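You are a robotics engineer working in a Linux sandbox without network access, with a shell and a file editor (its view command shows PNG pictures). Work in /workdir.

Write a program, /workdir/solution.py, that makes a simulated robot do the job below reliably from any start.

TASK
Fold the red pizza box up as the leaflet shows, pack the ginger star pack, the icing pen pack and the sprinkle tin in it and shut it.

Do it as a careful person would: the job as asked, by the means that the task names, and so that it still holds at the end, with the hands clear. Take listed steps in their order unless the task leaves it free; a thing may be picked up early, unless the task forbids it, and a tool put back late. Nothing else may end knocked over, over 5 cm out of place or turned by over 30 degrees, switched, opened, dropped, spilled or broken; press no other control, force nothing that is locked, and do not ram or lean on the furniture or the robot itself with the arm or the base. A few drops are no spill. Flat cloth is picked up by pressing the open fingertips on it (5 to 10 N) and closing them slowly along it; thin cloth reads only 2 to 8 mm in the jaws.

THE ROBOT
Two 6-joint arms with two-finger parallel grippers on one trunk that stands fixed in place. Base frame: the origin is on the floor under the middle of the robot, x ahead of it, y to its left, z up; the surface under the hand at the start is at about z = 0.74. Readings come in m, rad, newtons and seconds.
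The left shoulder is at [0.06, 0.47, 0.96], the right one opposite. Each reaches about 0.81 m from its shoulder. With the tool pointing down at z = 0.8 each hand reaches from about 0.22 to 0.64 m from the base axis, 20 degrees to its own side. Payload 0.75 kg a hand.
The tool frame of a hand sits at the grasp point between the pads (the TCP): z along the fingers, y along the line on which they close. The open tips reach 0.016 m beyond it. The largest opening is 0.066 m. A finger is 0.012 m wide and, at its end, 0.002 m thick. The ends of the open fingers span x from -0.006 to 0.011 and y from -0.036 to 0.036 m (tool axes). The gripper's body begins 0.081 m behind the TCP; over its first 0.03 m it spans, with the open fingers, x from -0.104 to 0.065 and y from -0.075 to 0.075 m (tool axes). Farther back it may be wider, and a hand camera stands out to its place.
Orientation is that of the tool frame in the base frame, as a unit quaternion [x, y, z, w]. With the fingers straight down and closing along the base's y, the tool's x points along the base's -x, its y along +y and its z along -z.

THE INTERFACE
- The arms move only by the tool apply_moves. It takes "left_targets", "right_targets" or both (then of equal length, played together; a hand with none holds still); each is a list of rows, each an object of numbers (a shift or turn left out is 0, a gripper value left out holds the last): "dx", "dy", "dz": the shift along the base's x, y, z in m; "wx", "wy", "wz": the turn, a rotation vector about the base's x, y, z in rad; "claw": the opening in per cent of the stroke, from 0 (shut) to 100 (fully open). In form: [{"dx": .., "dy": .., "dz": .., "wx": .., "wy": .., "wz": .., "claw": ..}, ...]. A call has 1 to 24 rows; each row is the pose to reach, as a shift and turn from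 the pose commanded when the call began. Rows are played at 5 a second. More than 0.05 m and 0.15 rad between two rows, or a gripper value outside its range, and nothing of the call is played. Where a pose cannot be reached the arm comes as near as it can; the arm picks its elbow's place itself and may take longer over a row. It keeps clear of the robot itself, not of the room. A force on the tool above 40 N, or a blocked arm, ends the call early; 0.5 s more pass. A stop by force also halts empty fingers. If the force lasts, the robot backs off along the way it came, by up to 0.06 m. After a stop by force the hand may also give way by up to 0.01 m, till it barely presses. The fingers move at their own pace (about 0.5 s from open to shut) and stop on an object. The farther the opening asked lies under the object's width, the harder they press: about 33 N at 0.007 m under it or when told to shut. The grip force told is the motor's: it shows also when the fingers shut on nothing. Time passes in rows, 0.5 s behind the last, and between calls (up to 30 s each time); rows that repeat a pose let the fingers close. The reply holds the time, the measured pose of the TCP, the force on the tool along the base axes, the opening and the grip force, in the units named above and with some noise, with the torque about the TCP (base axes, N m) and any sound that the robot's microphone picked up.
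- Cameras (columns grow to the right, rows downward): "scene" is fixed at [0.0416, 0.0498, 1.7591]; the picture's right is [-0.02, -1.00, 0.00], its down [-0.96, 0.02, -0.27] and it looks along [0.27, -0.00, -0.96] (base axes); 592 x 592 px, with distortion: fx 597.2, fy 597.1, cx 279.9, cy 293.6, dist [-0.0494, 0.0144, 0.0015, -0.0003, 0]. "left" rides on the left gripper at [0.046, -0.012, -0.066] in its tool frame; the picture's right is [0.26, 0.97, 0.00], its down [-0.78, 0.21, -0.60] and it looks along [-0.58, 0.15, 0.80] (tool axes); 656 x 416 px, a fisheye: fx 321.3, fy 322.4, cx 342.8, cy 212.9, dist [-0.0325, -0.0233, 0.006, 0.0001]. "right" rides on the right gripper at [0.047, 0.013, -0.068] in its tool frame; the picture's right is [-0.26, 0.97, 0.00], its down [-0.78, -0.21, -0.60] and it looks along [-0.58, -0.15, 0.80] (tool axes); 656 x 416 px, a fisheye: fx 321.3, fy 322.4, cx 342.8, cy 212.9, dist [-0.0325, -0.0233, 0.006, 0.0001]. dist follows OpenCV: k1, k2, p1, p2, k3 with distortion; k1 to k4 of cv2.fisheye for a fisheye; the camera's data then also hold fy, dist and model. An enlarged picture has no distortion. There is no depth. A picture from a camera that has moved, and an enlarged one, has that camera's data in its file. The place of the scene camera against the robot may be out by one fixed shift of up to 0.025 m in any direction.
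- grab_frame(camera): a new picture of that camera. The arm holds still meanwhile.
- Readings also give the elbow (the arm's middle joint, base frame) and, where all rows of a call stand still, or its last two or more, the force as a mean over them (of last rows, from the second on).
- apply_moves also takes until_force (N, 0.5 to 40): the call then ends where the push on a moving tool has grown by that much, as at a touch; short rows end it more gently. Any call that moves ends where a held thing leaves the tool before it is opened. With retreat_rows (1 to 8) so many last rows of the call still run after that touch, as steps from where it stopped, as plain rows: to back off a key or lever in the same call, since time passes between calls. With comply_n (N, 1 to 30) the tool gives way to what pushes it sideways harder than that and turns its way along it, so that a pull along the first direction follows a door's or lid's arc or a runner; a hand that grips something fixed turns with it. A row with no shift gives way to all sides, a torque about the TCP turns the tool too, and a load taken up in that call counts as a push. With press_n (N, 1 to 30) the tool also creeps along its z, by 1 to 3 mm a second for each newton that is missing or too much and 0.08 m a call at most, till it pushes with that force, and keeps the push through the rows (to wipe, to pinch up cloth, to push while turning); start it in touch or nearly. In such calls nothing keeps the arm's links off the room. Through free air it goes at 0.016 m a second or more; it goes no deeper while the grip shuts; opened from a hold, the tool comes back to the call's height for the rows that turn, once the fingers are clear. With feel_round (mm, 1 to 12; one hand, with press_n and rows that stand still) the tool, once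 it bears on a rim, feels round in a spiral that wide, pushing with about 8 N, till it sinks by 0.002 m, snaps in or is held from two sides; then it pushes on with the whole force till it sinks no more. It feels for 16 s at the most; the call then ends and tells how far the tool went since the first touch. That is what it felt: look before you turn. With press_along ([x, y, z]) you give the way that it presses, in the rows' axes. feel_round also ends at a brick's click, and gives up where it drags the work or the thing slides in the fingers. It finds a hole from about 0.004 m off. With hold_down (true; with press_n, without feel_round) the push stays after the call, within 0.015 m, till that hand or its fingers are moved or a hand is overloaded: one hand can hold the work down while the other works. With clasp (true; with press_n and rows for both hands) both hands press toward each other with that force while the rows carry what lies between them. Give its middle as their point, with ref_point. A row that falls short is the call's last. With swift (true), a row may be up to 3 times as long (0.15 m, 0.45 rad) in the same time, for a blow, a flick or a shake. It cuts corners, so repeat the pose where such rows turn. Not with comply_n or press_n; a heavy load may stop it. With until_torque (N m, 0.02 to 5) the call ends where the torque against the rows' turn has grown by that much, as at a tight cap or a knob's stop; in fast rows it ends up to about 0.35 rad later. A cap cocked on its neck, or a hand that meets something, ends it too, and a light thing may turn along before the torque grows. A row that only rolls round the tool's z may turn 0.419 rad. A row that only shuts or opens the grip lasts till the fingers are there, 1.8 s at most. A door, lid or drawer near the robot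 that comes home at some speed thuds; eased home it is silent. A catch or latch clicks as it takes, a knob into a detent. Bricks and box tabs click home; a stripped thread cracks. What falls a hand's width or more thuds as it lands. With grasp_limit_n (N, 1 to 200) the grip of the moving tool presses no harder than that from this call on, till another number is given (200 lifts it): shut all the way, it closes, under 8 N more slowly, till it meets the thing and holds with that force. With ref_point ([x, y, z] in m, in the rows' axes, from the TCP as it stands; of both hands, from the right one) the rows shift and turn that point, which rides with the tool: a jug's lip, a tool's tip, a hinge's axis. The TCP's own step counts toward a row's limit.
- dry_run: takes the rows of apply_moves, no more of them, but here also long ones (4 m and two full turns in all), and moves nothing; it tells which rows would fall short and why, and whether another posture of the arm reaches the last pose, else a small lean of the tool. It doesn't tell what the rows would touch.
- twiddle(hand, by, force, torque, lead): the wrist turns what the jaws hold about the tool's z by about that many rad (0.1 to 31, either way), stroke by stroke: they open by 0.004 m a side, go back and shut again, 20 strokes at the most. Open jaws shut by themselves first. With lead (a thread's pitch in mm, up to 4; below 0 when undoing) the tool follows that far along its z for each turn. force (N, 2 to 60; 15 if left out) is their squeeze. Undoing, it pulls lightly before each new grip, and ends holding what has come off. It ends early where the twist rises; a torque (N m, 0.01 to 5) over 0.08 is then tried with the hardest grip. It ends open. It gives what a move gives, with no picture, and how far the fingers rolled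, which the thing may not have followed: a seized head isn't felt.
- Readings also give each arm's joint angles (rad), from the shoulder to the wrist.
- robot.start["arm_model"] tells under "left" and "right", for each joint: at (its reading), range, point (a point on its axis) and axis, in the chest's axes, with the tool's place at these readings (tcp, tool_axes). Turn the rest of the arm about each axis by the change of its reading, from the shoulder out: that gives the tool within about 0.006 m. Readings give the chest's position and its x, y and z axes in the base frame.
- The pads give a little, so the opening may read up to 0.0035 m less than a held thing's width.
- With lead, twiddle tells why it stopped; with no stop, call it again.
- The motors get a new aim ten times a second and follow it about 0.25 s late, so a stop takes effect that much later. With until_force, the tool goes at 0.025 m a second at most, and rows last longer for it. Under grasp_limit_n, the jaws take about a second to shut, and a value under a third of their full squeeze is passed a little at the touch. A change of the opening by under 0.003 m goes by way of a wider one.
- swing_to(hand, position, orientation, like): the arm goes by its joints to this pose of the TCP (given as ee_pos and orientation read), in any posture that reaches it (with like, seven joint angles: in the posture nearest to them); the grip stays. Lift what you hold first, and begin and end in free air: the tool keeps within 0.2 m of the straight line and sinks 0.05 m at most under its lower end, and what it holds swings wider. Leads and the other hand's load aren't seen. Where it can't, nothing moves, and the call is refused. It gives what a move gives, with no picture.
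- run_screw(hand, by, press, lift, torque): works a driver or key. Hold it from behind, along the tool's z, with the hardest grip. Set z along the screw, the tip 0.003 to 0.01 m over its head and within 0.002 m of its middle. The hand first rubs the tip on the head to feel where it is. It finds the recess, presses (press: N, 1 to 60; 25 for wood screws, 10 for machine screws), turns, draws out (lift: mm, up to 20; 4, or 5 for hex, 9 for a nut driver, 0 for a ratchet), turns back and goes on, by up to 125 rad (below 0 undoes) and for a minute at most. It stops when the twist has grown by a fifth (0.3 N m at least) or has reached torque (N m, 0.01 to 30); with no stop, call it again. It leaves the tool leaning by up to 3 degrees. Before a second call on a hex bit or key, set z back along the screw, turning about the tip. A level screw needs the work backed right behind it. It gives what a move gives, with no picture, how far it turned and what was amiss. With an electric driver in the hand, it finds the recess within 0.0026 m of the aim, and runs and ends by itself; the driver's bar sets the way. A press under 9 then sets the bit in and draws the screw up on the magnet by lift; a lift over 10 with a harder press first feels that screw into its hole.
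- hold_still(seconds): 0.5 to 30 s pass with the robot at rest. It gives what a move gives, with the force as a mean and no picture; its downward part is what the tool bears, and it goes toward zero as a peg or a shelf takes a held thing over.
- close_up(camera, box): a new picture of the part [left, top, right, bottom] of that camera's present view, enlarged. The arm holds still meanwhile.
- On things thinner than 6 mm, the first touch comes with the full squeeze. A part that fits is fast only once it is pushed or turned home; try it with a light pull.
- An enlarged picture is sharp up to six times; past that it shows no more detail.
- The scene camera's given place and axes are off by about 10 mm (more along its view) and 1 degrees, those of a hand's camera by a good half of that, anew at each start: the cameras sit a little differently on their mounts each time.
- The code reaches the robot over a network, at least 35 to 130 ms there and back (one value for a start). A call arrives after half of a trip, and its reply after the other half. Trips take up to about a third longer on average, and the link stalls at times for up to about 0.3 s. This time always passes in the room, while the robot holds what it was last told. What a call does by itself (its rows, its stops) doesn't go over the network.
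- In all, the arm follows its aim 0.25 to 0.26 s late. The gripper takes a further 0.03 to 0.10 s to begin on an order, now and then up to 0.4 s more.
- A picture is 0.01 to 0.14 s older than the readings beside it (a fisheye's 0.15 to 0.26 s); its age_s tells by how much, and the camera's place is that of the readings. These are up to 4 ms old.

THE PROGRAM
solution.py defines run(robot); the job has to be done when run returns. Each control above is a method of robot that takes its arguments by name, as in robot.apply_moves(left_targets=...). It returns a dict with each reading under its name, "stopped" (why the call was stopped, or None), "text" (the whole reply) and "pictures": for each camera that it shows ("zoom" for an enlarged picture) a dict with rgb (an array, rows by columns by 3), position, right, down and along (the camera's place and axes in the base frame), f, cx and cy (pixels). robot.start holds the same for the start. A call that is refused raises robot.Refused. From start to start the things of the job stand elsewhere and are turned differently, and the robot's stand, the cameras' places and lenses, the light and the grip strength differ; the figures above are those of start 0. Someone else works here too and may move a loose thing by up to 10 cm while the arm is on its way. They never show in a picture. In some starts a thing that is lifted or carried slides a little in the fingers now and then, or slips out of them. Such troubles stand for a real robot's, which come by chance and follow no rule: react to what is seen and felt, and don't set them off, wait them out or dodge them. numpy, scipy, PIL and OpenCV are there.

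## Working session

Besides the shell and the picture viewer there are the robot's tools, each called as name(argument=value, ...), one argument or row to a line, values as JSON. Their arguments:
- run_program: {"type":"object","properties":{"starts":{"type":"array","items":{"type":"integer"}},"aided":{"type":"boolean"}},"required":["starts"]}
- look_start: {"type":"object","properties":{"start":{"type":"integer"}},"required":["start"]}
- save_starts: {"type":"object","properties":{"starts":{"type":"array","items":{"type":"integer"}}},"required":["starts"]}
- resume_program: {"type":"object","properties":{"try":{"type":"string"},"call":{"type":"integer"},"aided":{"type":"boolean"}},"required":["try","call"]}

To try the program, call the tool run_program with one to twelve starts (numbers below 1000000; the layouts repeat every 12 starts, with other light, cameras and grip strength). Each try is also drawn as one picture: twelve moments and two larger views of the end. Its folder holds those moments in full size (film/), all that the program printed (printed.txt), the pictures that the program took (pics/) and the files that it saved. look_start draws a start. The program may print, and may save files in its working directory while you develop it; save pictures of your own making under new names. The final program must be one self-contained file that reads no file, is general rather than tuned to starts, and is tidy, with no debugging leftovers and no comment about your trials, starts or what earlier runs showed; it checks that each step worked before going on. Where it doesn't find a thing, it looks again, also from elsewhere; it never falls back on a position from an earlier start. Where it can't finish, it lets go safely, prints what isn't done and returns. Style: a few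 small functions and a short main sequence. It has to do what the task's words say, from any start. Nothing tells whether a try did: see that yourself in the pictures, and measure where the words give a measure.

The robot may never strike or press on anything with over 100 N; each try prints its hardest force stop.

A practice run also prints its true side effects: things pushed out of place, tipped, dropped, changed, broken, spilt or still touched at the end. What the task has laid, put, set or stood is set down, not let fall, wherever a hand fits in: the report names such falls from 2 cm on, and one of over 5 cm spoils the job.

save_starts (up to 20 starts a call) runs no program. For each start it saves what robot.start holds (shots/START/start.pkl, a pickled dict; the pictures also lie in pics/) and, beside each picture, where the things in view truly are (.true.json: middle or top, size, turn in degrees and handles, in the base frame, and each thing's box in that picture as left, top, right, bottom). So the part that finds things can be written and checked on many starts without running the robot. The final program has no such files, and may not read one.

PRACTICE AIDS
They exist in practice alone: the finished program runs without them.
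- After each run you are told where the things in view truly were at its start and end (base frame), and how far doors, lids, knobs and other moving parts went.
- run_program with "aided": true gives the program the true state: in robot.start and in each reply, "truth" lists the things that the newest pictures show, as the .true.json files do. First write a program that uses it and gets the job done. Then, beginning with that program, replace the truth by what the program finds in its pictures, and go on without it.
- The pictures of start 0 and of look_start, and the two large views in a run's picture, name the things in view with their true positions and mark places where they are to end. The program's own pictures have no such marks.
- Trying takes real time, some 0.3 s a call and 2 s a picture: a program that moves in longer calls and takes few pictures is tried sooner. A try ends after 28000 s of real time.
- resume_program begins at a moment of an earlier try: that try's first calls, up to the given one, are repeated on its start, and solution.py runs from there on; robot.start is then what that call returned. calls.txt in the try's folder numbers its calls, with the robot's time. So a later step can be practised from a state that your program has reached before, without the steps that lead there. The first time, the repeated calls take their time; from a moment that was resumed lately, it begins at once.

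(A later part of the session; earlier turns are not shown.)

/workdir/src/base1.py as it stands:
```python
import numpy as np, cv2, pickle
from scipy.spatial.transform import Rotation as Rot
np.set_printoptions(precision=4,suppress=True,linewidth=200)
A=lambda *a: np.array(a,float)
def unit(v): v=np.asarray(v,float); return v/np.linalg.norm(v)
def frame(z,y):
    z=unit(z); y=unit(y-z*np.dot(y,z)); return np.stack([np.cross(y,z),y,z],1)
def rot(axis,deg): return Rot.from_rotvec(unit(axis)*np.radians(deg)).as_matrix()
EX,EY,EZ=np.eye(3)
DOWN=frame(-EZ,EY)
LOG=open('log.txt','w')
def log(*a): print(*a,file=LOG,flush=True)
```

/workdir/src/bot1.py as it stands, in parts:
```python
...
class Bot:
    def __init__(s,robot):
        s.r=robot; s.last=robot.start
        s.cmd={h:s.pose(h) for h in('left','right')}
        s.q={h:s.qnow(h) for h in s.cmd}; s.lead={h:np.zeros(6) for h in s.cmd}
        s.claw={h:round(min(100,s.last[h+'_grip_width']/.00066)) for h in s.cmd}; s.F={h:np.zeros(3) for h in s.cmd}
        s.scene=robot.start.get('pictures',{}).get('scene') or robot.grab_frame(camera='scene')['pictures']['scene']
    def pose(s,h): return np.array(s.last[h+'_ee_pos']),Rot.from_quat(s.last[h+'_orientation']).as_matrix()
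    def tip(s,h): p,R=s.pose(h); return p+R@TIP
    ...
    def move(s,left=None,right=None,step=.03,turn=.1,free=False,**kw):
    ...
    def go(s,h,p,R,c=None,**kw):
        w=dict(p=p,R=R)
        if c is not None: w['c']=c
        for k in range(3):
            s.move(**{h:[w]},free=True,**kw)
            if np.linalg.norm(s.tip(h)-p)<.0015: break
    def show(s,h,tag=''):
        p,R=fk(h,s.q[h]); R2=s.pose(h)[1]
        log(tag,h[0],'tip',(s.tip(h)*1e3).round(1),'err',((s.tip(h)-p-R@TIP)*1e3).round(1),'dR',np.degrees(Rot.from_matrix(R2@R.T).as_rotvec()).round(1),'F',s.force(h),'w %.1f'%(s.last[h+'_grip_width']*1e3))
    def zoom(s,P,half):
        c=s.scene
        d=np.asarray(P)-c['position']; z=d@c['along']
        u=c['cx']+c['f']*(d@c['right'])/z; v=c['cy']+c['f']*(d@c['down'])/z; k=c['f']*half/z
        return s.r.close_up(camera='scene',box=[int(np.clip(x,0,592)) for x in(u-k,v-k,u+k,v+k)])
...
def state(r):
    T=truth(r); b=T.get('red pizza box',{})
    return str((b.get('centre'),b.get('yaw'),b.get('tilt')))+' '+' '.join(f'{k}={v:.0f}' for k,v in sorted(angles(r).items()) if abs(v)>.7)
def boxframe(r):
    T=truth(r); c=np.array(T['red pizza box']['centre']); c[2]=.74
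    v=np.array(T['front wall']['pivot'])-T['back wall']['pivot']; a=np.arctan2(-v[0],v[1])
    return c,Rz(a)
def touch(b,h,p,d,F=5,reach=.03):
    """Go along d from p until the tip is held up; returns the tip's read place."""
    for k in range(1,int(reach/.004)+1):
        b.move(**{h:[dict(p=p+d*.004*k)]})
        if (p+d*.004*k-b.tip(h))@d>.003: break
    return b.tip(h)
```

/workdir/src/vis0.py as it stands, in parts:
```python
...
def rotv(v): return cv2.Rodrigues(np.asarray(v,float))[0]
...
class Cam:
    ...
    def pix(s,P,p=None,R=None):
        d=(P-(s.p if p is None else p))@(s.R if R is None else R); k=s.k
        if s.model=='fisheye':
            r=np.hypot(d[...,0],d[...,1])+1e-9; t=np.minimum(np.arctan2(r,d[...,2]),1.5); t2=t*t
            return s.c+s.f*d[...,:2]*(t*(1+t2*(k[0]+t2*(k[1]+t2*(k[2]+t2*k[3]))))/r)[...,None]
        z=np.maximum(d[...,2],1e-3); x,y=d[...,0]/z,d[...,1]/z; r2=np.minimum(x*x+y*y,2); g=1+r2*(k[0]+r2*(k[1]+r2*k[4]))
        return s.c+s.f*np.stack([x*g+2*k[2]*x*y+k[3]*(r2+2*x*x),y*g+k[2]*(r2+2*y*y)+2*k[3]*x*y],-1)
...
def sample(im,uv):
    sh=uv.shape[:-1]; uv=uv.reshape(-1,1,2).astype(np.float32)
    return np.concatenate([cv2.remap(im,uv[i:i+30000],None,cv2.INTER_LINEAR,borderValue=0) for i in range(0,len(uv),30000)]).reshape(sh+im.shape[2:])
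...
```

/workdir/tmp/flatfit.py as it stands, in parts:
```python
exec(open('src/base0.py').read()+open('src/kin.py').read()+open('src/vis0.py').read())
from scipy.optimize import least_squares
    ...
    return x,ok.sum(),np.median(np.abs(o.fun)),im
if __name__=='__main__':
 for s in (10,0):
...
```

View /workdir/tmp/m.png

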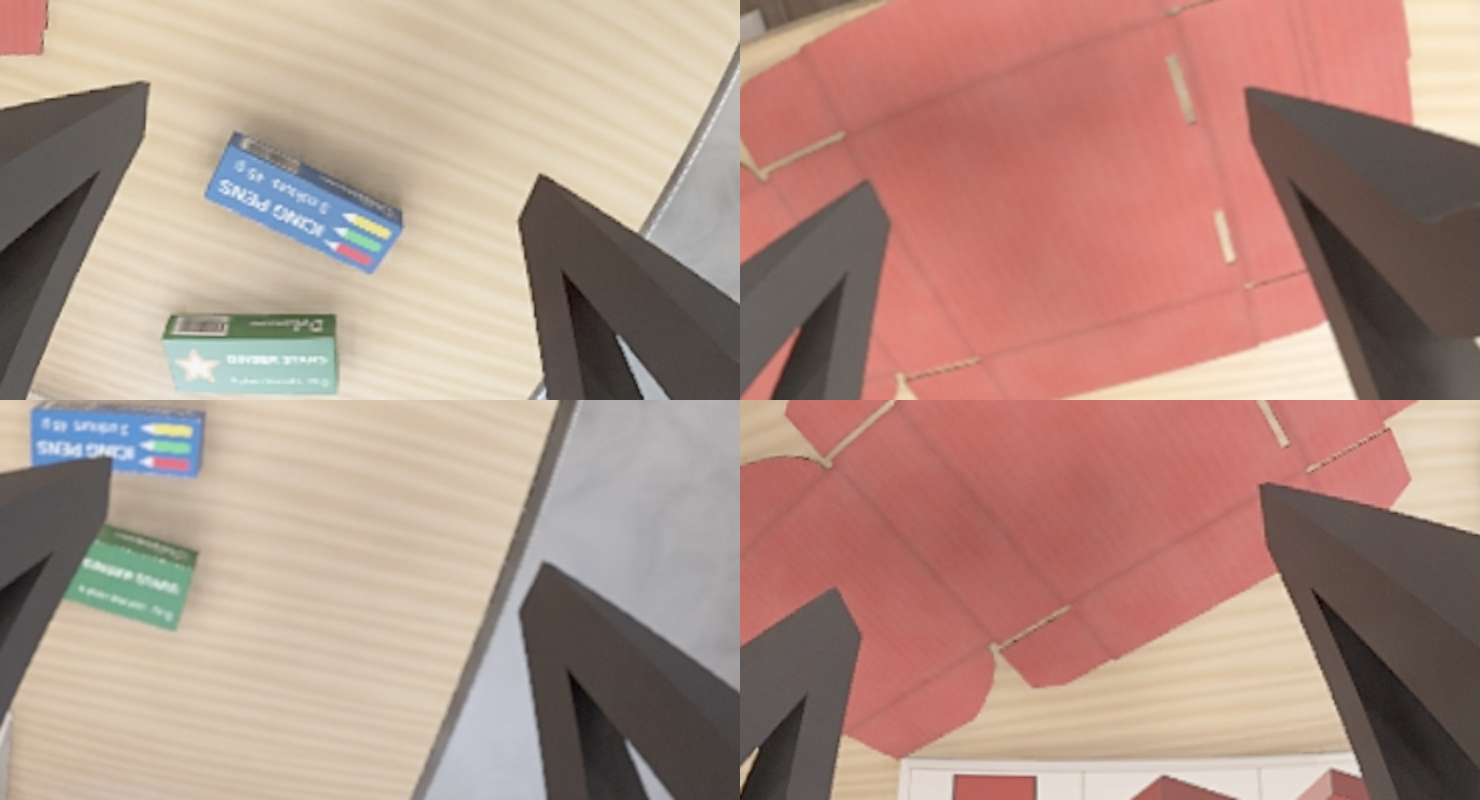

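```bash
cd /workdir; cat > tmp/fing.py <<'EOF'
exec(open('src/base1.py').read().replace("'log.txt'","'tmp/log.txt'")+open('src/kin.py').read()+open('src/vis0.py').read())
from scipy.optimize import least_squares
import glob
def nominal(h):
    s=1 if h=='right' else -1
    z=unit(A(-.5767,-.153*s,.8024)); x=A(-.256*s,.9666,.001); x=unit(x-z*(x@z))
    return A(.0472,.0126*s,-.0682),np.stack([x,np.cross(z,x),z],1)
def fingerpts(m,w):
    xa,ya,xb,yb,dx1,dy1,dx2,dy2=m[:8]; zt=.014; P=[];T=[]
    for s in(1,-1):
        a=A(xa,s*(w/2+ya),zt); a2=A(xa,s*(w/2+yb),zt); b=A(xb,s*(w/2+yb),zt)
        for p,d,ts,o in((a,A(dx1,s*dy1,-1),np.linspace(.002,.028,12),1),(a2,unit(b-a2),np.linspace(.002,.010,8),-1),(b,A(dx2,s*dy2,-1),np.linspace(.003,.035,12),-1)):
            for t in ts: P.append(p+d*t); T.append(d*o*s)
    return np.array(P),np.array(T)
def edges(cam,gray,P,T,p,R,W):
    u=cam.pix(P,p,R); tg=cam.pix(P+T*1e-3,p,R)-u; n=np.c_[-tg[:,1],tg[:,0]]; n/=np.linalg.norm(n,axis=1)[:,None]
    s=np.arange(-W-1.5,W+1.6,.5); v=sample(gray,u[:,None]+n[:,None]*s[None,:,None])
    g=v[:,6:]-v[:,:-6]; g=g*(v[:,:-6]<110); g2=(v[:,4:-2]-v[:,2:-4])*(g>.7*g.max(1)[:,None]); k=g2.argmax(1)
    wts=np.maximum(g2-.5*g2.max(1)[:,None],0)*(np.abs(np.arange(g2.shape[1])-k[:,None])<4); off=(wts*s[3:-3]).sum(1)/(wts.sum(1)+1e-6)
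    return u+n*off[:,None],n,g.max(1)>25
def mountfit(cam,gray,h,m,w):
    p0,R0=nominal(h); P,T=fingerpts(m,w)
    u=cam.pix(P,p0,R0); tg=cam.pix(P+T*1e-3,p0,R0)-u; n=np.c_[-tg[:,1],tg[:,0]]; n/=np.linalg.norm(n,axis=1)[:,None]
    g=np.arange(-10,10.1,1.25)/1e3; G=np.stack(np.meshgrid(g,g,g),-1).reshape(-1,3)
    U=cam.pix(P[None]-G[:,None],p0,R0); sm=cv2.GaussianBlur(np.minimum(gray,130),(0,0),1.5)
    x=np.r_[G[(sample(sm,U+n*3)-sample(sm,U-n*3)).sum(1).argmax()],0,0,0]
    for W in(6,3,2):
        t,n,ok=edges(cam,gray,P,T,p0+x[:3],rotv(x[3:])@R0,W)
        o=least_squares(lambda x:np.r_[((cam.pix(P,p0+x[:3],rotv(x[3:])@R0)-t)*n).sum(1)[ok],x[:3]/.005,x[3:]/.008],x,loss='soft_l1',x_scale=[.005]*3+[.01]*3); x=o.x
    return x,(t,n,ok),np.abs(o.fun[:-6]).mean()
if __name__=='__main__':
  D=[]
  for f in sorted(glob.glob('shots/*/start.pkl')):
    d=pickle.load(open(f,'rb'))
    for h in('left','right'):
        cam=Cam(d['pictures'][h]); D.append((f,h,cam,cam.rgb.max(-1).astype(np.float32),.066))
  m=A(.0085,.001,-.0035,0,.4,.35,-.4,.02)
  for it in range(5):
    F=[mountfit(c,g,h,m,w) for f,h,c,g,w in D]
    def res(v):
        r=[]
        for i,((f,h,c,g,w),(x,(t,n,ok),e)) in enumerate(zip(D,F)):
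            p0,R0=nominal(h); x=v[8+6*i:14+6*i]
            r+=[((c.pix(fingerpts(v,w)[0],p0+x[:3],rotv(x[3:])@R0)-t)*n).sum(1)[ok],x[:3]/.003,x[3:]/.007]
        return np.concatenate(r)
    o=least_squares(res,np.r_[m,np.concatenate([f[0] for f in F])],loss='soft_l1',x_scale='jac',max_nfev=6); m=o.x[:8]
    print(m,np.mean([f[2] for f in F]))
  X=o.x[8:].reshape(-1,6); print(X.mean(0)*1e3,X.std(0)*1e3); print(np.round([f[2] for f in F],2),[f[1][2].sum() for f in F])
  np.save('tmp/fm.npy',m)
EOF
time python3 tmp/fing.py
```

```text
[ 0.0096 -0.0039 -0.0017 -0.0002  0.5806 -0.3223 -0.3654  0.0408] 0.8828429038849313
[ 0.0092 -0.0027 -0.0023  0.0004  0.5884 -0.3813 -0.2731  0.0032] nan
[ 0.0059 -0.0006 -0.0065  0.0015  0.5764 -0.4119 -0.2972  0.0389] 0.5331928974194342
[ 0.0035  0.0012 -0.0124  0.002   0.5744 -0.4269 -0.3941  0.1808] nan
[ 0.0033  0.001  -0.0112  0.0001  0.5998 -0.4664 -1.3512  0.7936] nan
[-0.0465  1.3312  0.6063  1.2451  1.5015  2.0107] [ 3.865   7.2017  9.859   8.2162 17.2131 13.0672]
[0.41 0.   0.48 0.31 0.47  nan 0.38 0.42 0.56 0.89 0.95 0.34 0.36 0.49 0.31 0.47 0.49 0.29 0.44 0.44 0.44 0.39 0.43 0.49 0.23 0.26 0.07 0.37 1.48 0.37 0.06 0.41 0.47  nan 0.29 1.18] [np.int64(34), np.int64(1), np.int64(15), np.int64(15), np.int64(19), np.int64(0), np.int64(14), np.int64(14), np.int64(25), np.int64(7), np.int64(5), np.int64(14), np.int64(20), np.int64(19), np.int64(14), np.int64(24), np.int64(16), np.int64(13), np.int64(15), np.int64(15), np.int64(15), np.int64(14), np.int64(14), np.int64(14), np.int64(14), np.int64(28), np.int64(1), np.int64(15), np.int64(2), np.int64(14), np.int64(1), np.int64(14), np.int64(16), np.int64(0), np.int64(16), np.int64(8)]/workdir/tmp/fing.py:30: RuntimeWarning: Mean of empty slice.
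  return x,(t,n,ok),np.abs(o.fun[:-6]).mean()
numpy/_core/_methods.py:144: RuntimeWarning: invalid value encountered in scalar divide
  ret = ret.dtype.type(ret / rcount)

real	3m45.819s
user	3m39.099s
sys	0m3.326s
```

```bash
cd /workdir; ls; ls src tmp runs; cat src/base1.py src/kin.py
```

```text
last.sh
mont.py
pics
runs
shots
solution.py
src
start0
tmp
runs:
002_start0
004_start0
005_start0
006_start0
006_start10
007_start24
008_start10
009_start16
010_start16
011_start16

src:
base0.py
base1.py
bot1.py
e1.py
e2.py
e3.py
kin.py
vis0.py

tmp:
a.py
blank.png
fing.py
flatfit.py
fm.npy
leaf.png
log.txt
m.png
rect.png
starts.png
import numpy as np, cv2, pickle
from scipy.spatial.transform import Rotation as Rot
np.set_printoptions(precision=4,suppress=True,linewidth=200)
A=lambda *a: np.array(a,float)
def unit(v): v=np.asarray(v,float); return v/np.linalg.norm(v)
def frame(z,y):
    z=unit(z); y=unit(y-z*np.dot(y,z)); return np.stack([np.cross(y,z),y,z],1)
def rot(axis,deg): return Rot.from_rotvec(unit(axis)*np.radians(deg)).as_matrix()
EX,EY,EZ=np.eye(3)
DOWN=frame(-EZ,EY)
LOG=open('log.txt','w')
def log(*a): print(*a,file=LOG,flush=True)
SHOULDER={'left':A(.06,.47,.96),'right':A(.06,-.47,.96)}
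def Rz(a): c,s=np.cos(a),np.sin(a); return np.array([[c,-s,0],[s,c,0],[0,0,1]])
def Ry(a): c,s=np.cos(a),np.sin(a); return np.array([[c,0,s],[0,1,0],[-s,0,c]])
UP=A(.05955,0,.3); LU=np.linalg.norm(UP); AU=np.arctan2(UP[0],UP[2])
QLO=A(-3.05,-1.81,.04,-3.05,-1.83,-3.05); QHI=A(3.05,1.22,3.1,3.05,2.19,3.05)
def fk(h,q):
    R1=Rz(q[0]); R2=R1@Ry(q[1]); R3=R2@Ry(q[2]); R=R3@Rz(q[3])@Ry(q[4])@Rz(q[5])
    return SHOULDER[h]+R2@UP+.3*R3[:,2]+.2*R[:,2],R
def ik(h,p,R):
    w=p-.2*R[:,2]-SHOULDER[h]; d=np.linalg.norm(w)
    if d>LU+.3-1e-4: return None
    q1=np.arctan2(w[1],w[0]); bend=np.arccos((d*d-LU*LU-.09)/(.6*LU))
    q2=np.arctan2(np.hypot(w[0],w[1]),w[2])-np.arctan2(.3*np.sin(bend),LU+.3*np.cos(bend))-AU
    q3=bend+AU; W=(Rz(q1)@Ry(q2+q3)).T@R
    return A(q1,q2,q3,np.arctan2(W[1,2],W[0,2]),np.arccos(np.clip(W[2,2],-1,1)),np.arctan2(W[2,1],-W[2,0]))
def jac(h,q):
    p,R=fk(h,q); J=np.zeros((6,6))
    for i in range(6):
        e=q.copy(); e[i]+=1e-5; p2,R2=fk(h,e)
        J[:3,i]=(p2-p)/1e-5; J[3:,i]=Rot.from_matrix(R2@R.T).as_rotvec()/1e-5
    return J
def joints(r,h):
    q=np.array(r[h+'_joint angles'])[[0,1,3,4,5,6]]
    return q*A(-1,1,1,-1,1,-1) if h=='left' else q
```

```bash
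cd /workdir; cat src/bot1.py src/vis0.py src/e3.py; cat tmp/flatfit.py; cat mont.py last.sh
```

```text
SLACK=A(6,13,13,6,5,6)/1e3
KP=A(100,240,240,30,70,15)
TIP=A(.0025,0,.014)
class Bot:
    def __init__(s,robot):
        s.r=robot; s.last=robot.start
        s.cmd={h:s.pose(h) for h in('left','right')}
        s.q={h:s.qnow(h) for h in s.cmd}; s.lead={h:np.zeros(6) for h in s.cmd}
        s.claw={h:round(min(100,s.last[h+'_grip_width']/.00066)) for h in s.cmd}; s.F={h:np.zeros(3) for h in s.cmd}
        s.scene=robot.start.get('pictures',{}).get('scene') or robot.grab_frame(camera='scene')['pictures']['scene']
    def pose(s,h): return np.array(s.last[h+'_ee_pos']),Rot.from_quat(s.last[h+'_orientation']).as_matrix()
    def tip(s,h): p,R=s.pose(h); return p+R@TIP
    def qnow(s,h):
        q=ik(h,*s.pose(h)); return joints(s.last,h) if q is None else q
    def force(s,h): return np.array(s.last[h+'_ft_force'])
    def path(s,h,way,step,turn):
        p,R=fk(h,s.q[h]); p=p+R@TIP; c=s.claw[h]; F=s.F[h]; out=[]; q0=s.q[h]; lead=s.lead[h]
        for w in way:
            P=np.asarray(w.get('p',p),float); Q=w.get('R',R); C=w.get('c',c); G=np.asarray(w.get('F',np.zeros(3)),float)
            v=Rot.from_matrix(Q@R.T).as_rotvec()
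            n=max(w.get('n',1),int(np.ceil(max(np.linalg.norm(P-p)/step,np.linalg.norm(v)/turn))))
            for i in range(1,n+1):
                Ri=Rot.from_rotvec(v*i/n).as_matrix()@R; pi=p+(P-p)*i/n
                q=ik(h,pi-Ri@TIP,Ri)
                if q is None: raise RuntimeError(f'unreachable {h} {pi}')
                lead=np.clip(lead+(q-q0)*6,-SLACK,SLACK); q0=q; Fi=F+(G-F)*i/n
                tau=jac(h,q).T@np.r_[Fi,np.cross(Ri@TIP,Fi)]
                out.append((fk(h,q+lead+tau/KP),c+(C-c)*i/n,q,lead,Fi))
            p,R,c,F=P,Q,C,G
        return out
    def move(s,left=None,right=None,step=.03,turn=.1,free=False,**kw):
        P={h:s.path(h,w,step,turn) for h,w in(('left',left),('right',right)) if w}
        n=max(map(len,P.values()))
        for h in P: P[h]+=[P[h][-1]]*(n-len(P[h]))
        for i in range(0,n,24):
            a={}
            for h in P:
                p0,R0=s.cmd[h]
                a[h+'_targets']=[dict(zip(('dx','dy','dz','wx','wy','wz','claw'),map(float,[*(p-p0),*Rot.from_matrix(R@R0.T).as_rotvec(),c]))) for (p,R),c,*_ in P[h][i:i+24]]
            s.last=s.r.apply_moves(**a,**kw)
            odd=[k for k in s.last if 'hand' in k or 'sound' in k or 'heard' in k]
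            if odd: log('ODD',[(k,s.last[k]) for k in odd])
            for h in P: s.cmd[h],s.claw[h],s.q[h],s.lead[h],s.F[h]=P[h][i:i+24][-1]
            if s.last['stopped']:
                log('STOP',s.last['stopped'][:90])
                for h in P: s.cmd[h]=s.pose(h); s.q[h]=s.qnow(h); s.lead[h]=np.zeros(6); s.F[h]=np.zeros(3)
                break
        if free:
            for h in P: s.q[h]=s.qnow(h); s.cmd[h]=fk(h,s.q[h]+s.lead[h])
        return s.last
    def go(s,h,p,R,c=None,**kw):
        w=dict(p=p,R=R)
        if c is not None: w['c']=c
        for k in range(3):
            s.move(**{h:[w]},free=True,**kw)
            if np.linalg.norm(s.tip(h)-p)<.0015: break
    def show(s,h,tag=''):
        p,R=fk(h,s.q[h]); R2=s.pose(h)[1]
        log(tag,h[0],'tip',(s.tip(h)*1e3).round(1),'err',((s.tip(h)-p-R@TIP)*1e3).round(1),'dR',np.degrees(Rot.from_matrix(R2@R.T).as_rotvec()).round(1),'F',s.force(h),'w %.1f'%(s.last[h+'_grip_width']*1e3))
    def zoom(s,P,half):
        c=s.scene
        d=np.asarray(P)-c['position']; z=d@c['along']
        u=c['cx']+c['f']*(d@c['right'])/z; v=c['cy']+c['f']*(d@c['down'])/z; k=c['f']*half/z
        return s.r.close_up(camera='scene',box=[int(np.clip(x,0,592)) for x in(u-k,v-k,u+k,v+k)])
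def truth(r): return {t['name'].replace('red pizza box ',''):t for t in r['truth']}
SHORT={'left side':'side+','right side':'side-','left front ear':'fear+','right front ear':'fear-','left back ear':'bear+','right back ear':'bear-','front wall':'front','wall top':'top','inner wall':'inner','back wall':'back','lid':'lid','lid flap':'flap','left lid wing':'wing+','right lid wing':'wing-'}
def angles(r): return {SHORT[n]:t['now'] for n,t in truth(r).items() if n in SHORT}
def state(r):
    T=truth(r); b=T.get('red pizza box',{})
    return str((b.get('centre'),b.get('yaw'),b.get('tilt')))+' '+' '.join(f'{k}={v:.0f}' for k,v in sorted(angles(r).items()) if abs(v)>.7)
def boxframe(r):
    T=truth(r); c=np.array(T['red pizza box']['centre']); c[2]=.74
    v=np.array(T['front wall']['pivot'])-T['back wall']['pivot']; a=np.arctan2(-v[0],v[1])
    return c,Rz(a)
def touch(b,h,p,d,F=5,reach=.03):
    """Go along d from p until the tip is held up; returns the tip's read place."""
    for k in range(1,int(reach/.004)+1):
        b.move(**{h:[dict(p=p+d*.004*k)]})
        if (p+d*.004*k-b.tip(h))@d>.003: break
    return b.tip(h)
TABLE=.74; CARD=.003
def mirror(pts): return [(-x,y) for x,y in pts]
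def whole(pts): return pts+mirror(pts)[::-1]
def _panels():
    P={'base':(None,None,None,whole([(81.5,86.6),(81.5,-86.5)])),
       'front':('base',(0,86.6),(1,0),whole([(83,139.5),(83,94),(81.5,86.6)])),
       'top':('front',(0,139.5),(1,0),whole([(78.6,146.6),(79,139.5)])),
       'inner':('top',(0,146.6),(1,0),whole([(27,196.3),(30,199.6),(60.7,199.6),(63.3,196.3),(75.2,196.3),(78.6,146.6)])),
       'back':('base',(0,-86.5),(-1,0),whole([(81.5,-86.5),(81.5,-139.5)])),
       'lid':('back',(0,-139.5),(-1,0),whole([(77.3,-139.5),(77.3,-302.7)])),
       'flap':('lid',(0,-302.7),(-1,0),whole([(72,-302.7),(60,-347)]))}
    for s,n in((1,'+'),(-1,'-')):
        m=lambda pts: pts if s>0 else mirror(pts)[::-1]
        P['side'+n]=('base',(81.5*s,0),(0,-s),m([(81.5,83.2),(134.7,83.2),(134.7,-83.2),(81.5,-83.2)]))
        P['fear'+n]=('side'+n,(0,83.2),(1,0),m([(84.3,83.2),(84.3,142.3),(122.5,142.3),(132.8,122),(132.8,83.2)]))
        P['bear'+n]=('side'+n,(0,-83.2),(-1,0),m([(132.8,-83.2),(132.8,-122),(122.5,-142.3),(84.3,-142.3),(84.3,-83.2)]))
        P['wing'+n]=('lid',(77.3*s,0),(0,-s),m([(77.3,-146.5),(85,-148.5),(94.5,-155),(101.5,-162.5),(112,-178.5),(121.3,-195),(121.3,-277.5),(77.3,-296)]))
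    return {n:(par,None if par is None else A(*piv,0)/1e3,None if par is None else A(*ax,0),np.c_[np.array(pts)/1e3,np.zeros(len(pts))]) for n,(par,piv,ax,pts) in P.items()}
PANELS=_panels()
def rotv(v): return cv2.Rodrigues(np.asarray(v,float))[0]
def place(pose,ang):
    """Rotation and shift of each panel, from flat-blank coordinates to the base frame."""
    out={}
    for n,(par,piv,ax,_) in PANELS.items():
        if par is None: out[n]=(rotv([0,0,pose[2]]),A(pose[0],pose[1],TABLE+CARD/2)); continue
        R,t=out[par]; H=rotv(ax*np.radians(ang.get(n,0.)))
        out[n]=(R@H,t+R@(piv-H@piv))
    return out
class Cam:
    def __init__(s,pic):
        s.pic=pic; s.p=np.array(pic['position'],float)
        u,_,vt=np.linalg.svd(np.array([pic['right'],pic['down'],pic['along']],float).T); s.R=u@vt
        s.f=A(pic['f'],pic.get('fy',pic['f'])); s.c=A(pic['cx'],pic['cy']); s.model=pic.get('model'); s.k=np.array(pic.get('dist',[0]*5),float)
        s.rgb=np.asarray(pic['rgb'])
    def pix(s,P,p=None,R=None):
        d=(P-(s.p if p is None else p))@(s.R if R is None else R); k=s.k
        if s.model=='fisheye':
            r=np.hypot(d[...,0],d[...,1])+1e-9; t=np.minimum(np.arctan2(r,d[...,2]),1.5); t2=t*t
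            return s.c+s.f*d[...,:2]*(t*(1+t2*(k[0]+t2*(k[1]+t2*(k[2]+t2*k[3]))))/r)[...,None]
        z=np.maximum(d[...,2],1e-3); x,y=d[...,0]/z,d[...,1]/z; r2=np.minimum(x*x+y*y,2); g=1+r2*(k[0]+r2*(k[1]+r2*k[4]))
        return s.c+s.f*np.stack([x*g+2*k[2]*x*y+k[3]*(r2+2*x*x),y*g+k[2]*(r2+2*y*y)+2*k[3]*x*y],-1)
def redness(rgb):
    f=cv2.GaussianBlur(rgb.astype(np.float32),(0,0),.7)
    return (f[...,0]-2*f[...,1]+f[...,2])/(f.sum(-1)+20),f.max(-1)
def sample(im,uv):
    sh=uv.shape[:-1]; uv=uv.reshape(-1,1,2).astype(np.float32)
    return np.concatenate([cv2.remap(im,uv[i:i+30000],None,cv2.INTER_LINEAR,borderValue=0) for i in range(0,len(uv),30000)]).reshape(sh+im.shape[2:])
def inside(poly,q):
    a=poly[:,:2]; b=np.roll(a,-1,0); x,y=q[:,:1],q[:,1:2]
    with np.errstate(all='ignore'): return (((a[:,1]>y)!=(b[:,1]>y))&(x<a[:,0]+(y-a[:,1])*(b[:,0]-a[:,0])/(b[:,1]-a[:,1]))).sum(1)%2==1
def outline(step=.004):
    pts=[];nrm=[]
    for n,(_,_,_,poly) in PANELS.items():
        for a,b in zip(poly,np.roll(poly,-1,0)):
            L=np.linalg.norm(b-a); k=int(L/step)
            for i in range(k):
                pts.append(a+(b-a)*(i+.5)/k); nrm.append(A(-(b-a)[1],(b-a)[0],0)/L)
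    pts=np.array(pts);nrm=np.array(nrm)
    ok=~np.any([inside(p[3],pts+nrm*d) for p in PANELS.values() for d in(.002,.006)],0)
    return pts[ok],nrm[ok]
def run(robot):
    b=Bot(robot); c,B=boxframe(robot.start); W=lambda x,y,z: c+B@A(x,y,z)/1e3
    X,Y=B[:,0],B[:,1]
    def st(tag,P=W(-100,-30,0)): b.show('right',str(tag)+' '+state(b.zoom(P,.1)).split(')')[1])
    b.go('right',W(-100,-150,150),frame(-EZ,-X),100)
    RL=frame(-EZ-Y*.8+X*.3,X)
    b.go('left',W(20,65,60),RL,0)
    b.go('left',W(20,65,22),RL)
    p=touch(b,'left',b.tip('left'),-EZ); b.move(left=[dict(p=p,F=-18*EZ)])
    R=frame(-EZ+X*.45+Y*.15,-X); off=-R[:,1]*.033
    b.go('right',W(-152,-40,60)+off,R)
    b.go('right',W(-152,-40,20)+off,R)
    p=touch(b,'right',b.tip('right'),-EZ); b.show('right','down')
    for k in range(1,10):
        b.move(right=[dict(p=p+X*.005*k,F=-EZ*5,n=2)]); b.show('right','slide')
        if (p+X*.005*k-b.tip('right'))@X>.012: break
    p=b.tip('right')
    b.move(right=[dict(p=p,F=X*9-EZ*3,n=2)]); st('push'); robot.grab_frame(camera='right')
    o=p+X*.053
    for a,F in((2,9),(5,8),(10,7),(20,6),(30,5),(45,3)):
        t=np.radians(a); d=-X*np.cos(t)+EZ*np.sin(t)
        b.move(right=[dict(p=o+d*.053,F=-d*F,n=2)]); st(a)
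        if a in(10,30): robot.grab_frame(camera='right')
    b.move(right=[dict(p=o-X*.07+EZ*.02)]); st('rel')
    if abs(angles(b.zoom(W(-100,-30,0),.1))['side-'])<5: return
    b.go('right',o-X*.07+EZ*.006,R)
    for x in(-18,0,12,26,36):
        b.move(right=[dict(p=o-X*.045+EZ*.008),dict(p=o+X*x/1e3+EZ*.028)],step=.01); st(x)
        b.move(right=[dict(p=o-X*.045+EZ*.008)],step=.015); st('  released')
    for t in(5,30):
        robot.hold_still(seconds=t); st('wait')
exec(open('src/base0.py').read()+open('src/kin.py').read()+open('src/vis0.py').read())
from scipy.optimize import least_squares
import sys
def boxpose(T):
    c=np.array(T['red pizza box']['centre'][:2]); v=np.array(T['inner wall']['centre'][:2])-T['lid']['centre'][:2]
    return A(*c,np.arctan2(-v[0],v[1]))
pts,nrm=outline()
def fit(cam,pose):
    R,t=place(pose,{})['base']; P=pts@R.T+t; N=nrm@R.T
    P=P+np.outer(np.where(((cam.p-P)*N).sum(1)>0,-1,1),A(0,0,CARD/2))
    red,val=redness(cam.rgb); x=np.zeros(6)
    for W in(40,25,15,8,5,3):
        pr=lambda x,P: cam.pix(P,cam.p+x[:3],rotv(x[3:])@cam.R)
        u=pr(x,P); tg=pr(x,P+np.cross(N,A(0,0,1))*1e-3)-u; n=np.c_[-tg[:,1],tg[:,0]]; n/=np.linalg.norm(n,axis=1)[:,None]+1e-9
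        n*=np.sign((n*(pr(x,P+N*1e-3)-u)).sum(1))[:,None]
        s=np.arange(-W-3,W+3.1,.5); uv=u[:,None]+n[:,None]*s[None,:,None]
        r=sample(red,uv); v=sample(val,uv)
        g=(r[:,4:-8]-r[:,8:-4])*(r[:,:-12]>.12)*(r[:,12:]<.1)*(v[:,12:]>.6*v[:,:-12])*(v[:,:-12]>60)
        k=g.argmax(1); ok=g.max(1)>.06; tgt=u+n*s[6:-6][k][:,None]
        f=lambda x: np.r_[((pr(x,P[ok])-tgt[ok])*n[ok]).sum(1),x[:3]/.02,x[3:]/.1]
        o=least_squares(f,x,loss='cauchy',f_scale=max(.7,W/5),x_scale=[.01]*3+[.05]*3); x=o.x
    im=cam.rgb.copy()
    for q,k in zip(pr(x,P),ok): cv2.circle(im,tuple(int(a) for a in q),1,(0,255,0) if k else (0,0,255),-1)
    return x,ok.sum(),np.median(np.abs(o.fun)),im
if __name__=='__main__':
 for s in (10,0):
  T,log=pickle.load(open(f'runs/006_start{s}/log.pkl','rb')); ims=[]
  for e in log:
    if 'pic' not in e: continue
    h=e['h']; cam=Cam(e['pic']); x,n,m,im=fit(cam,boxpose(T)); ims.append(im)
    p=np.array(e['r'][h+'_ee_pos']);R=Rot.from_quat(e['r'][h+'_orientation']).as_matrix()
    tip=p+.014*R[:,2]; tip2=cam.p+x[:3]+rotv(x[3:])@(tip-cam.p)
    q=ik(h,p,R); J=jac(h,q); tcp2=cam.p+x[:3]+rotv(x[3:])@(p-cam.p)
    print(s,h[0],n,'%.2f'%m,'tip',((tip2-tip)*1e3).round(1),'rot',np.degrees(x[3:]).round(1),'tool',np.degrees(R.T@x[3:]).round(1),'q',q.round(1),'dq',(np.linalg.solve(J,np.r_[tcp2-p,x[3:]])*1e3).round(0))
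    if s==0 and len(ims)>8: break
  if s==10: cv2.imwrite('tmp/m.png',np.vstack([np.hstack(ims[i:i+3]) for i in(0,14)])[...,::-1])
import sys
from PIL import Image
def mont(files,out,cols=3,w=None):
    ims=[Image.open(f).convert('RGB') for f in files]
    if w: ims=[i.resize((w,int(i.height*w/i.width)),Image.LANCZOS) for i in ims]
    W=max(i.width for i in ims);H=max(i.height for i in ims)
    rows=(len(ims)+cols-1)//cols
    M=Image.new('RGB',(W*cols,H*rows))
    for k,i in enumerate(ims): M.paste(i,((k%cols)*W,(k//cols)*H))
    M.save(out)
if __name__=='__main__':
    mont(sys.argv[4:],sys.argv[1],int(sys.argv[2]),int(sys.argv[3]) or None)
#!/bin/bash
# newest run folder
ls -dt /workdir/runs/*/ | head -${1:-1}
```

View /workdir/start0/pics/000_scene.png

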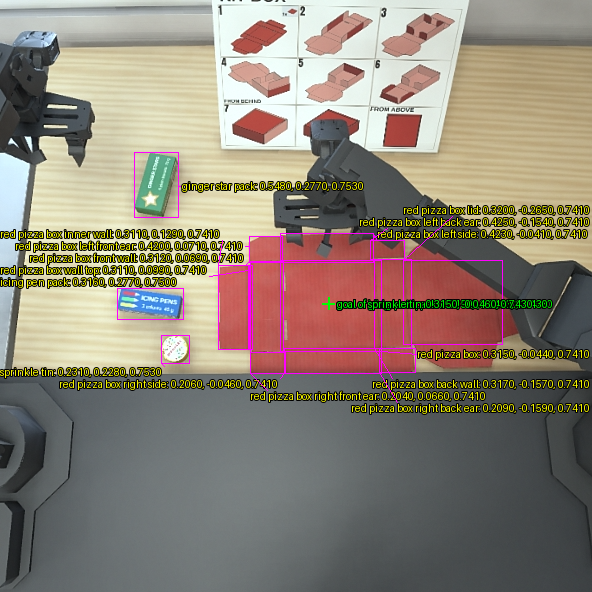

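```bash
cd /workdir; cat > src/e4.py <<'EOF'
def run(robot):
    b=Bot(robot); c,B=boxframe(robot.start); W=lambda x,y,z: c+B@A(x,y,z)/1e3
    X,Y=B[:,0],B[:,1]; h='right'
    def st(tag,P=W(100,0,0)):
        r=b.zoom(P,.1); b.show(h,str(tag)+' '+state(r))
    R=frame(-EZ,-X); R=rot(Y,2.6)@R   # outer (+X) finger lower
    b.go(h,W(107,0,100),R,100)
    b.go(h,W(107,0,20),R)
    robot.grab_frame(camera=h)
    p=touch(b,h,b.tip(h),-EZ); b.show(h,'down')
    p=b.tip(h)
    b.move(right=[dict(p=p,F=-EZ*20,n=3)]); st('press'); robot.grab_frame(camera=h)
    def pose(xi,w,a):
        Ra=rot(Y,-a)@frame(-EZ,-X)
        return dict(p=pi+X*xi-Ra[:,1]*(w/2),R=Ra,c=w/.00066,F=-EZ*20,n=3)
    pi=p+R[:,1]*.033
    for xi,w,a in((0,.062,-2.6),(.002,.058,-2.6),(.004,.055,-2),(.005,.053,2),(.006,.052,6),(.006,.051,12),(.006,.05,20),(.006,.049,30)):
        b.move(right=[pose(xi,w,a)]); st((w,a))
        if a in(2,12,30): robot.grab_frame(camera=h)
EOF
cat src/base1.py src/kin.py src/bot1.py src/e4.py > solution.py
```

```text
(no output)
```

run_program(
  starts=[0],
  aided=true,
)

```text
start 0: the program ran to its end; ended at 27 s after 33 calls; force stops 0; side effects: kit box is still touched; picture: runs/012_start0/film.png
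truly, at the start (base frame, m): red pizza box middle [0.315, -0.044, 0.741], turned -179.0 degrees; ginger star pack middle [0.548, 0.277, 0.753], turned -11.0 degrees; red pizza box inside top [0.315, -0.046, 0.743], turned -179.0 degrees; icing pen pack middle [0.316, 0.277, 0.75], turned -98.0 degrees; sprinkle tin middle [0.231, 0.228, 0.753], turned -39.0 degrees; red pizza box left side middle [0.423, -0.041, 0.741], turned to -0.0 degrees (shut 90.0, open 0.0); red pizza box front wall middle [0.312, 0.069, 0.741], turned to -0.0 degrees (shut 90.0, open 0.0); red pizza box left front ear middle [0.42, 0.071, 0.741], turned to -0.0 degrees (shut 90.0, open 0.0); red pizza box wall top middle [0.311, 0.099, 0.741], turned to -0.0 degrees (shut 90.0, open 0.0); red pizza box back wall middle [0.317, -0.157, 0.741], turned to -0.0 degrees (shut 90.0, open 0.0); red pizza box right side middle [0.206, -0.046, 0.741], turned to -0.0 degrees (shut 90.0, open 0.0); red pizza box left back ear middle [0.425, -0.154, 0.741], turned to 0.0 degrees (shut 90.0, open 0.0); red pizza box inner wall middle [0.311, 0.129, 0.741], turned to -0.0 degrees (shut 90.0, open 0.0); red pizza box right front ear middle [0.204, 0.066, 0.741], turned to -0.0 degrees (shut 90.0, open 0.0); red pizza box right back ear middle [0.209, -0.159, 0.741], turned to 0.0 degrees (shut 90.0, open 0.0); red pizza box lid middle [0.32, -0.265, 0.741], turned to 0.0 degrees (shut 90.0, open 0.0)
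truly, at the end (base frame, m): red pizza box middle [0.308, -0.046, 0.741], turned -180.0 degrees; ginger star pack middle [0.548, 0.277, 0.753], turned -11.0 degrees; red pizza box inside top [0.308, -0.048, 0.743], turned -180.0 degrees; icing pen pack middle [0.316, 0.277, 0.75], turned -98.0 degrees; sprinkle tin middle [0.231, 0.228, 0.753], turned -39.0 degrees; red pizza box left side middle [0.416, -0.046, 0.744], turned to 5.2 degrees (shut 90.0, open 0.0); red pizza box left front ear middle [0.415, 0.067, 0.744], turned to -0.0 degrees (shut 90.0, open 0.0); red pizza box left back ear middle [0.417, -0.158, 0.744], turned to 0.0 degrees (shut 90.0, open 0.0); red pizza box front wall middle [0.308, 0.067, 0.742], turned to 0.2 degrees (shut 90.0, open 0.0); red pizza box back wall middle [0.309, -0.16, 0.741], turned to 0.1 degrees (shut 90.0, open 0.0); red pizza box wall top middle [0.307, 0.097, 0.742], turned to -0.0 degrees (shut 90.0, open 0.0); red pizza box inner wall middle [0.307, 0.126, 0.742], turned to -0.0 degrees (shut 90.0, open 0.0); red pizza box right side middle [0.2, -0.047, 0.742], turned to 0.2 degrees (shut 90.0, open 0.0); red pizza box left lid wing middle [0.408, -0.27, 0.741], turned to 0.0 degrees (shut 90.0, open 0.0); red pizza box right front ear middle [0.2, 0.065, 0.742], turned to 0.1 degrees (shut 90.0, open 0.0); red pizza box right back ear middle [0.201, -0.16, 0.742], turned to 0.2 degrees (shut 90.0, open 0.0)
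truly, parts that move: red pizza box left side turns from 90 (shut) to 0 (open) degrees: -0 at the start, -0 to 21.6 on the way, 5.2 at the end; red pizza box front wall turns from 90 (shut) to 0 (open) degrees: -0 at the start, -0 to 0.2 on the way, 0.2 at the end; red pizza box left front ear turns from 90 (shut) to 0 (open) degrees: -0 at the start, -0 to -0 on the way, -0 at the end; red pizza box wall top turns from 90 (shut) to 0 (open) degrees: -0 at the start, -0 to -0 on the way, -0 at the end; red pizza box back wall turns from 90 (shut) to 0 (open) degrees: -0 at the start, -0 to 0.1 on the way, 0.1 at the end; red pizza box right side turns from 90 (shut) to 0 (open) degrees: -0 at the start, -0 to 0.2 on the way, 0.2 at the end; red pizza box left back ear turns from 90 (shut) to 0 (open) degrees: 0 at the start, 0 to 0 on the way, 0 at the end; red pizza box inner wall turns from 90 (shut) to 0 (open) degrees: -0 at the start, -0 to -0 on the way, -0 at the end
```

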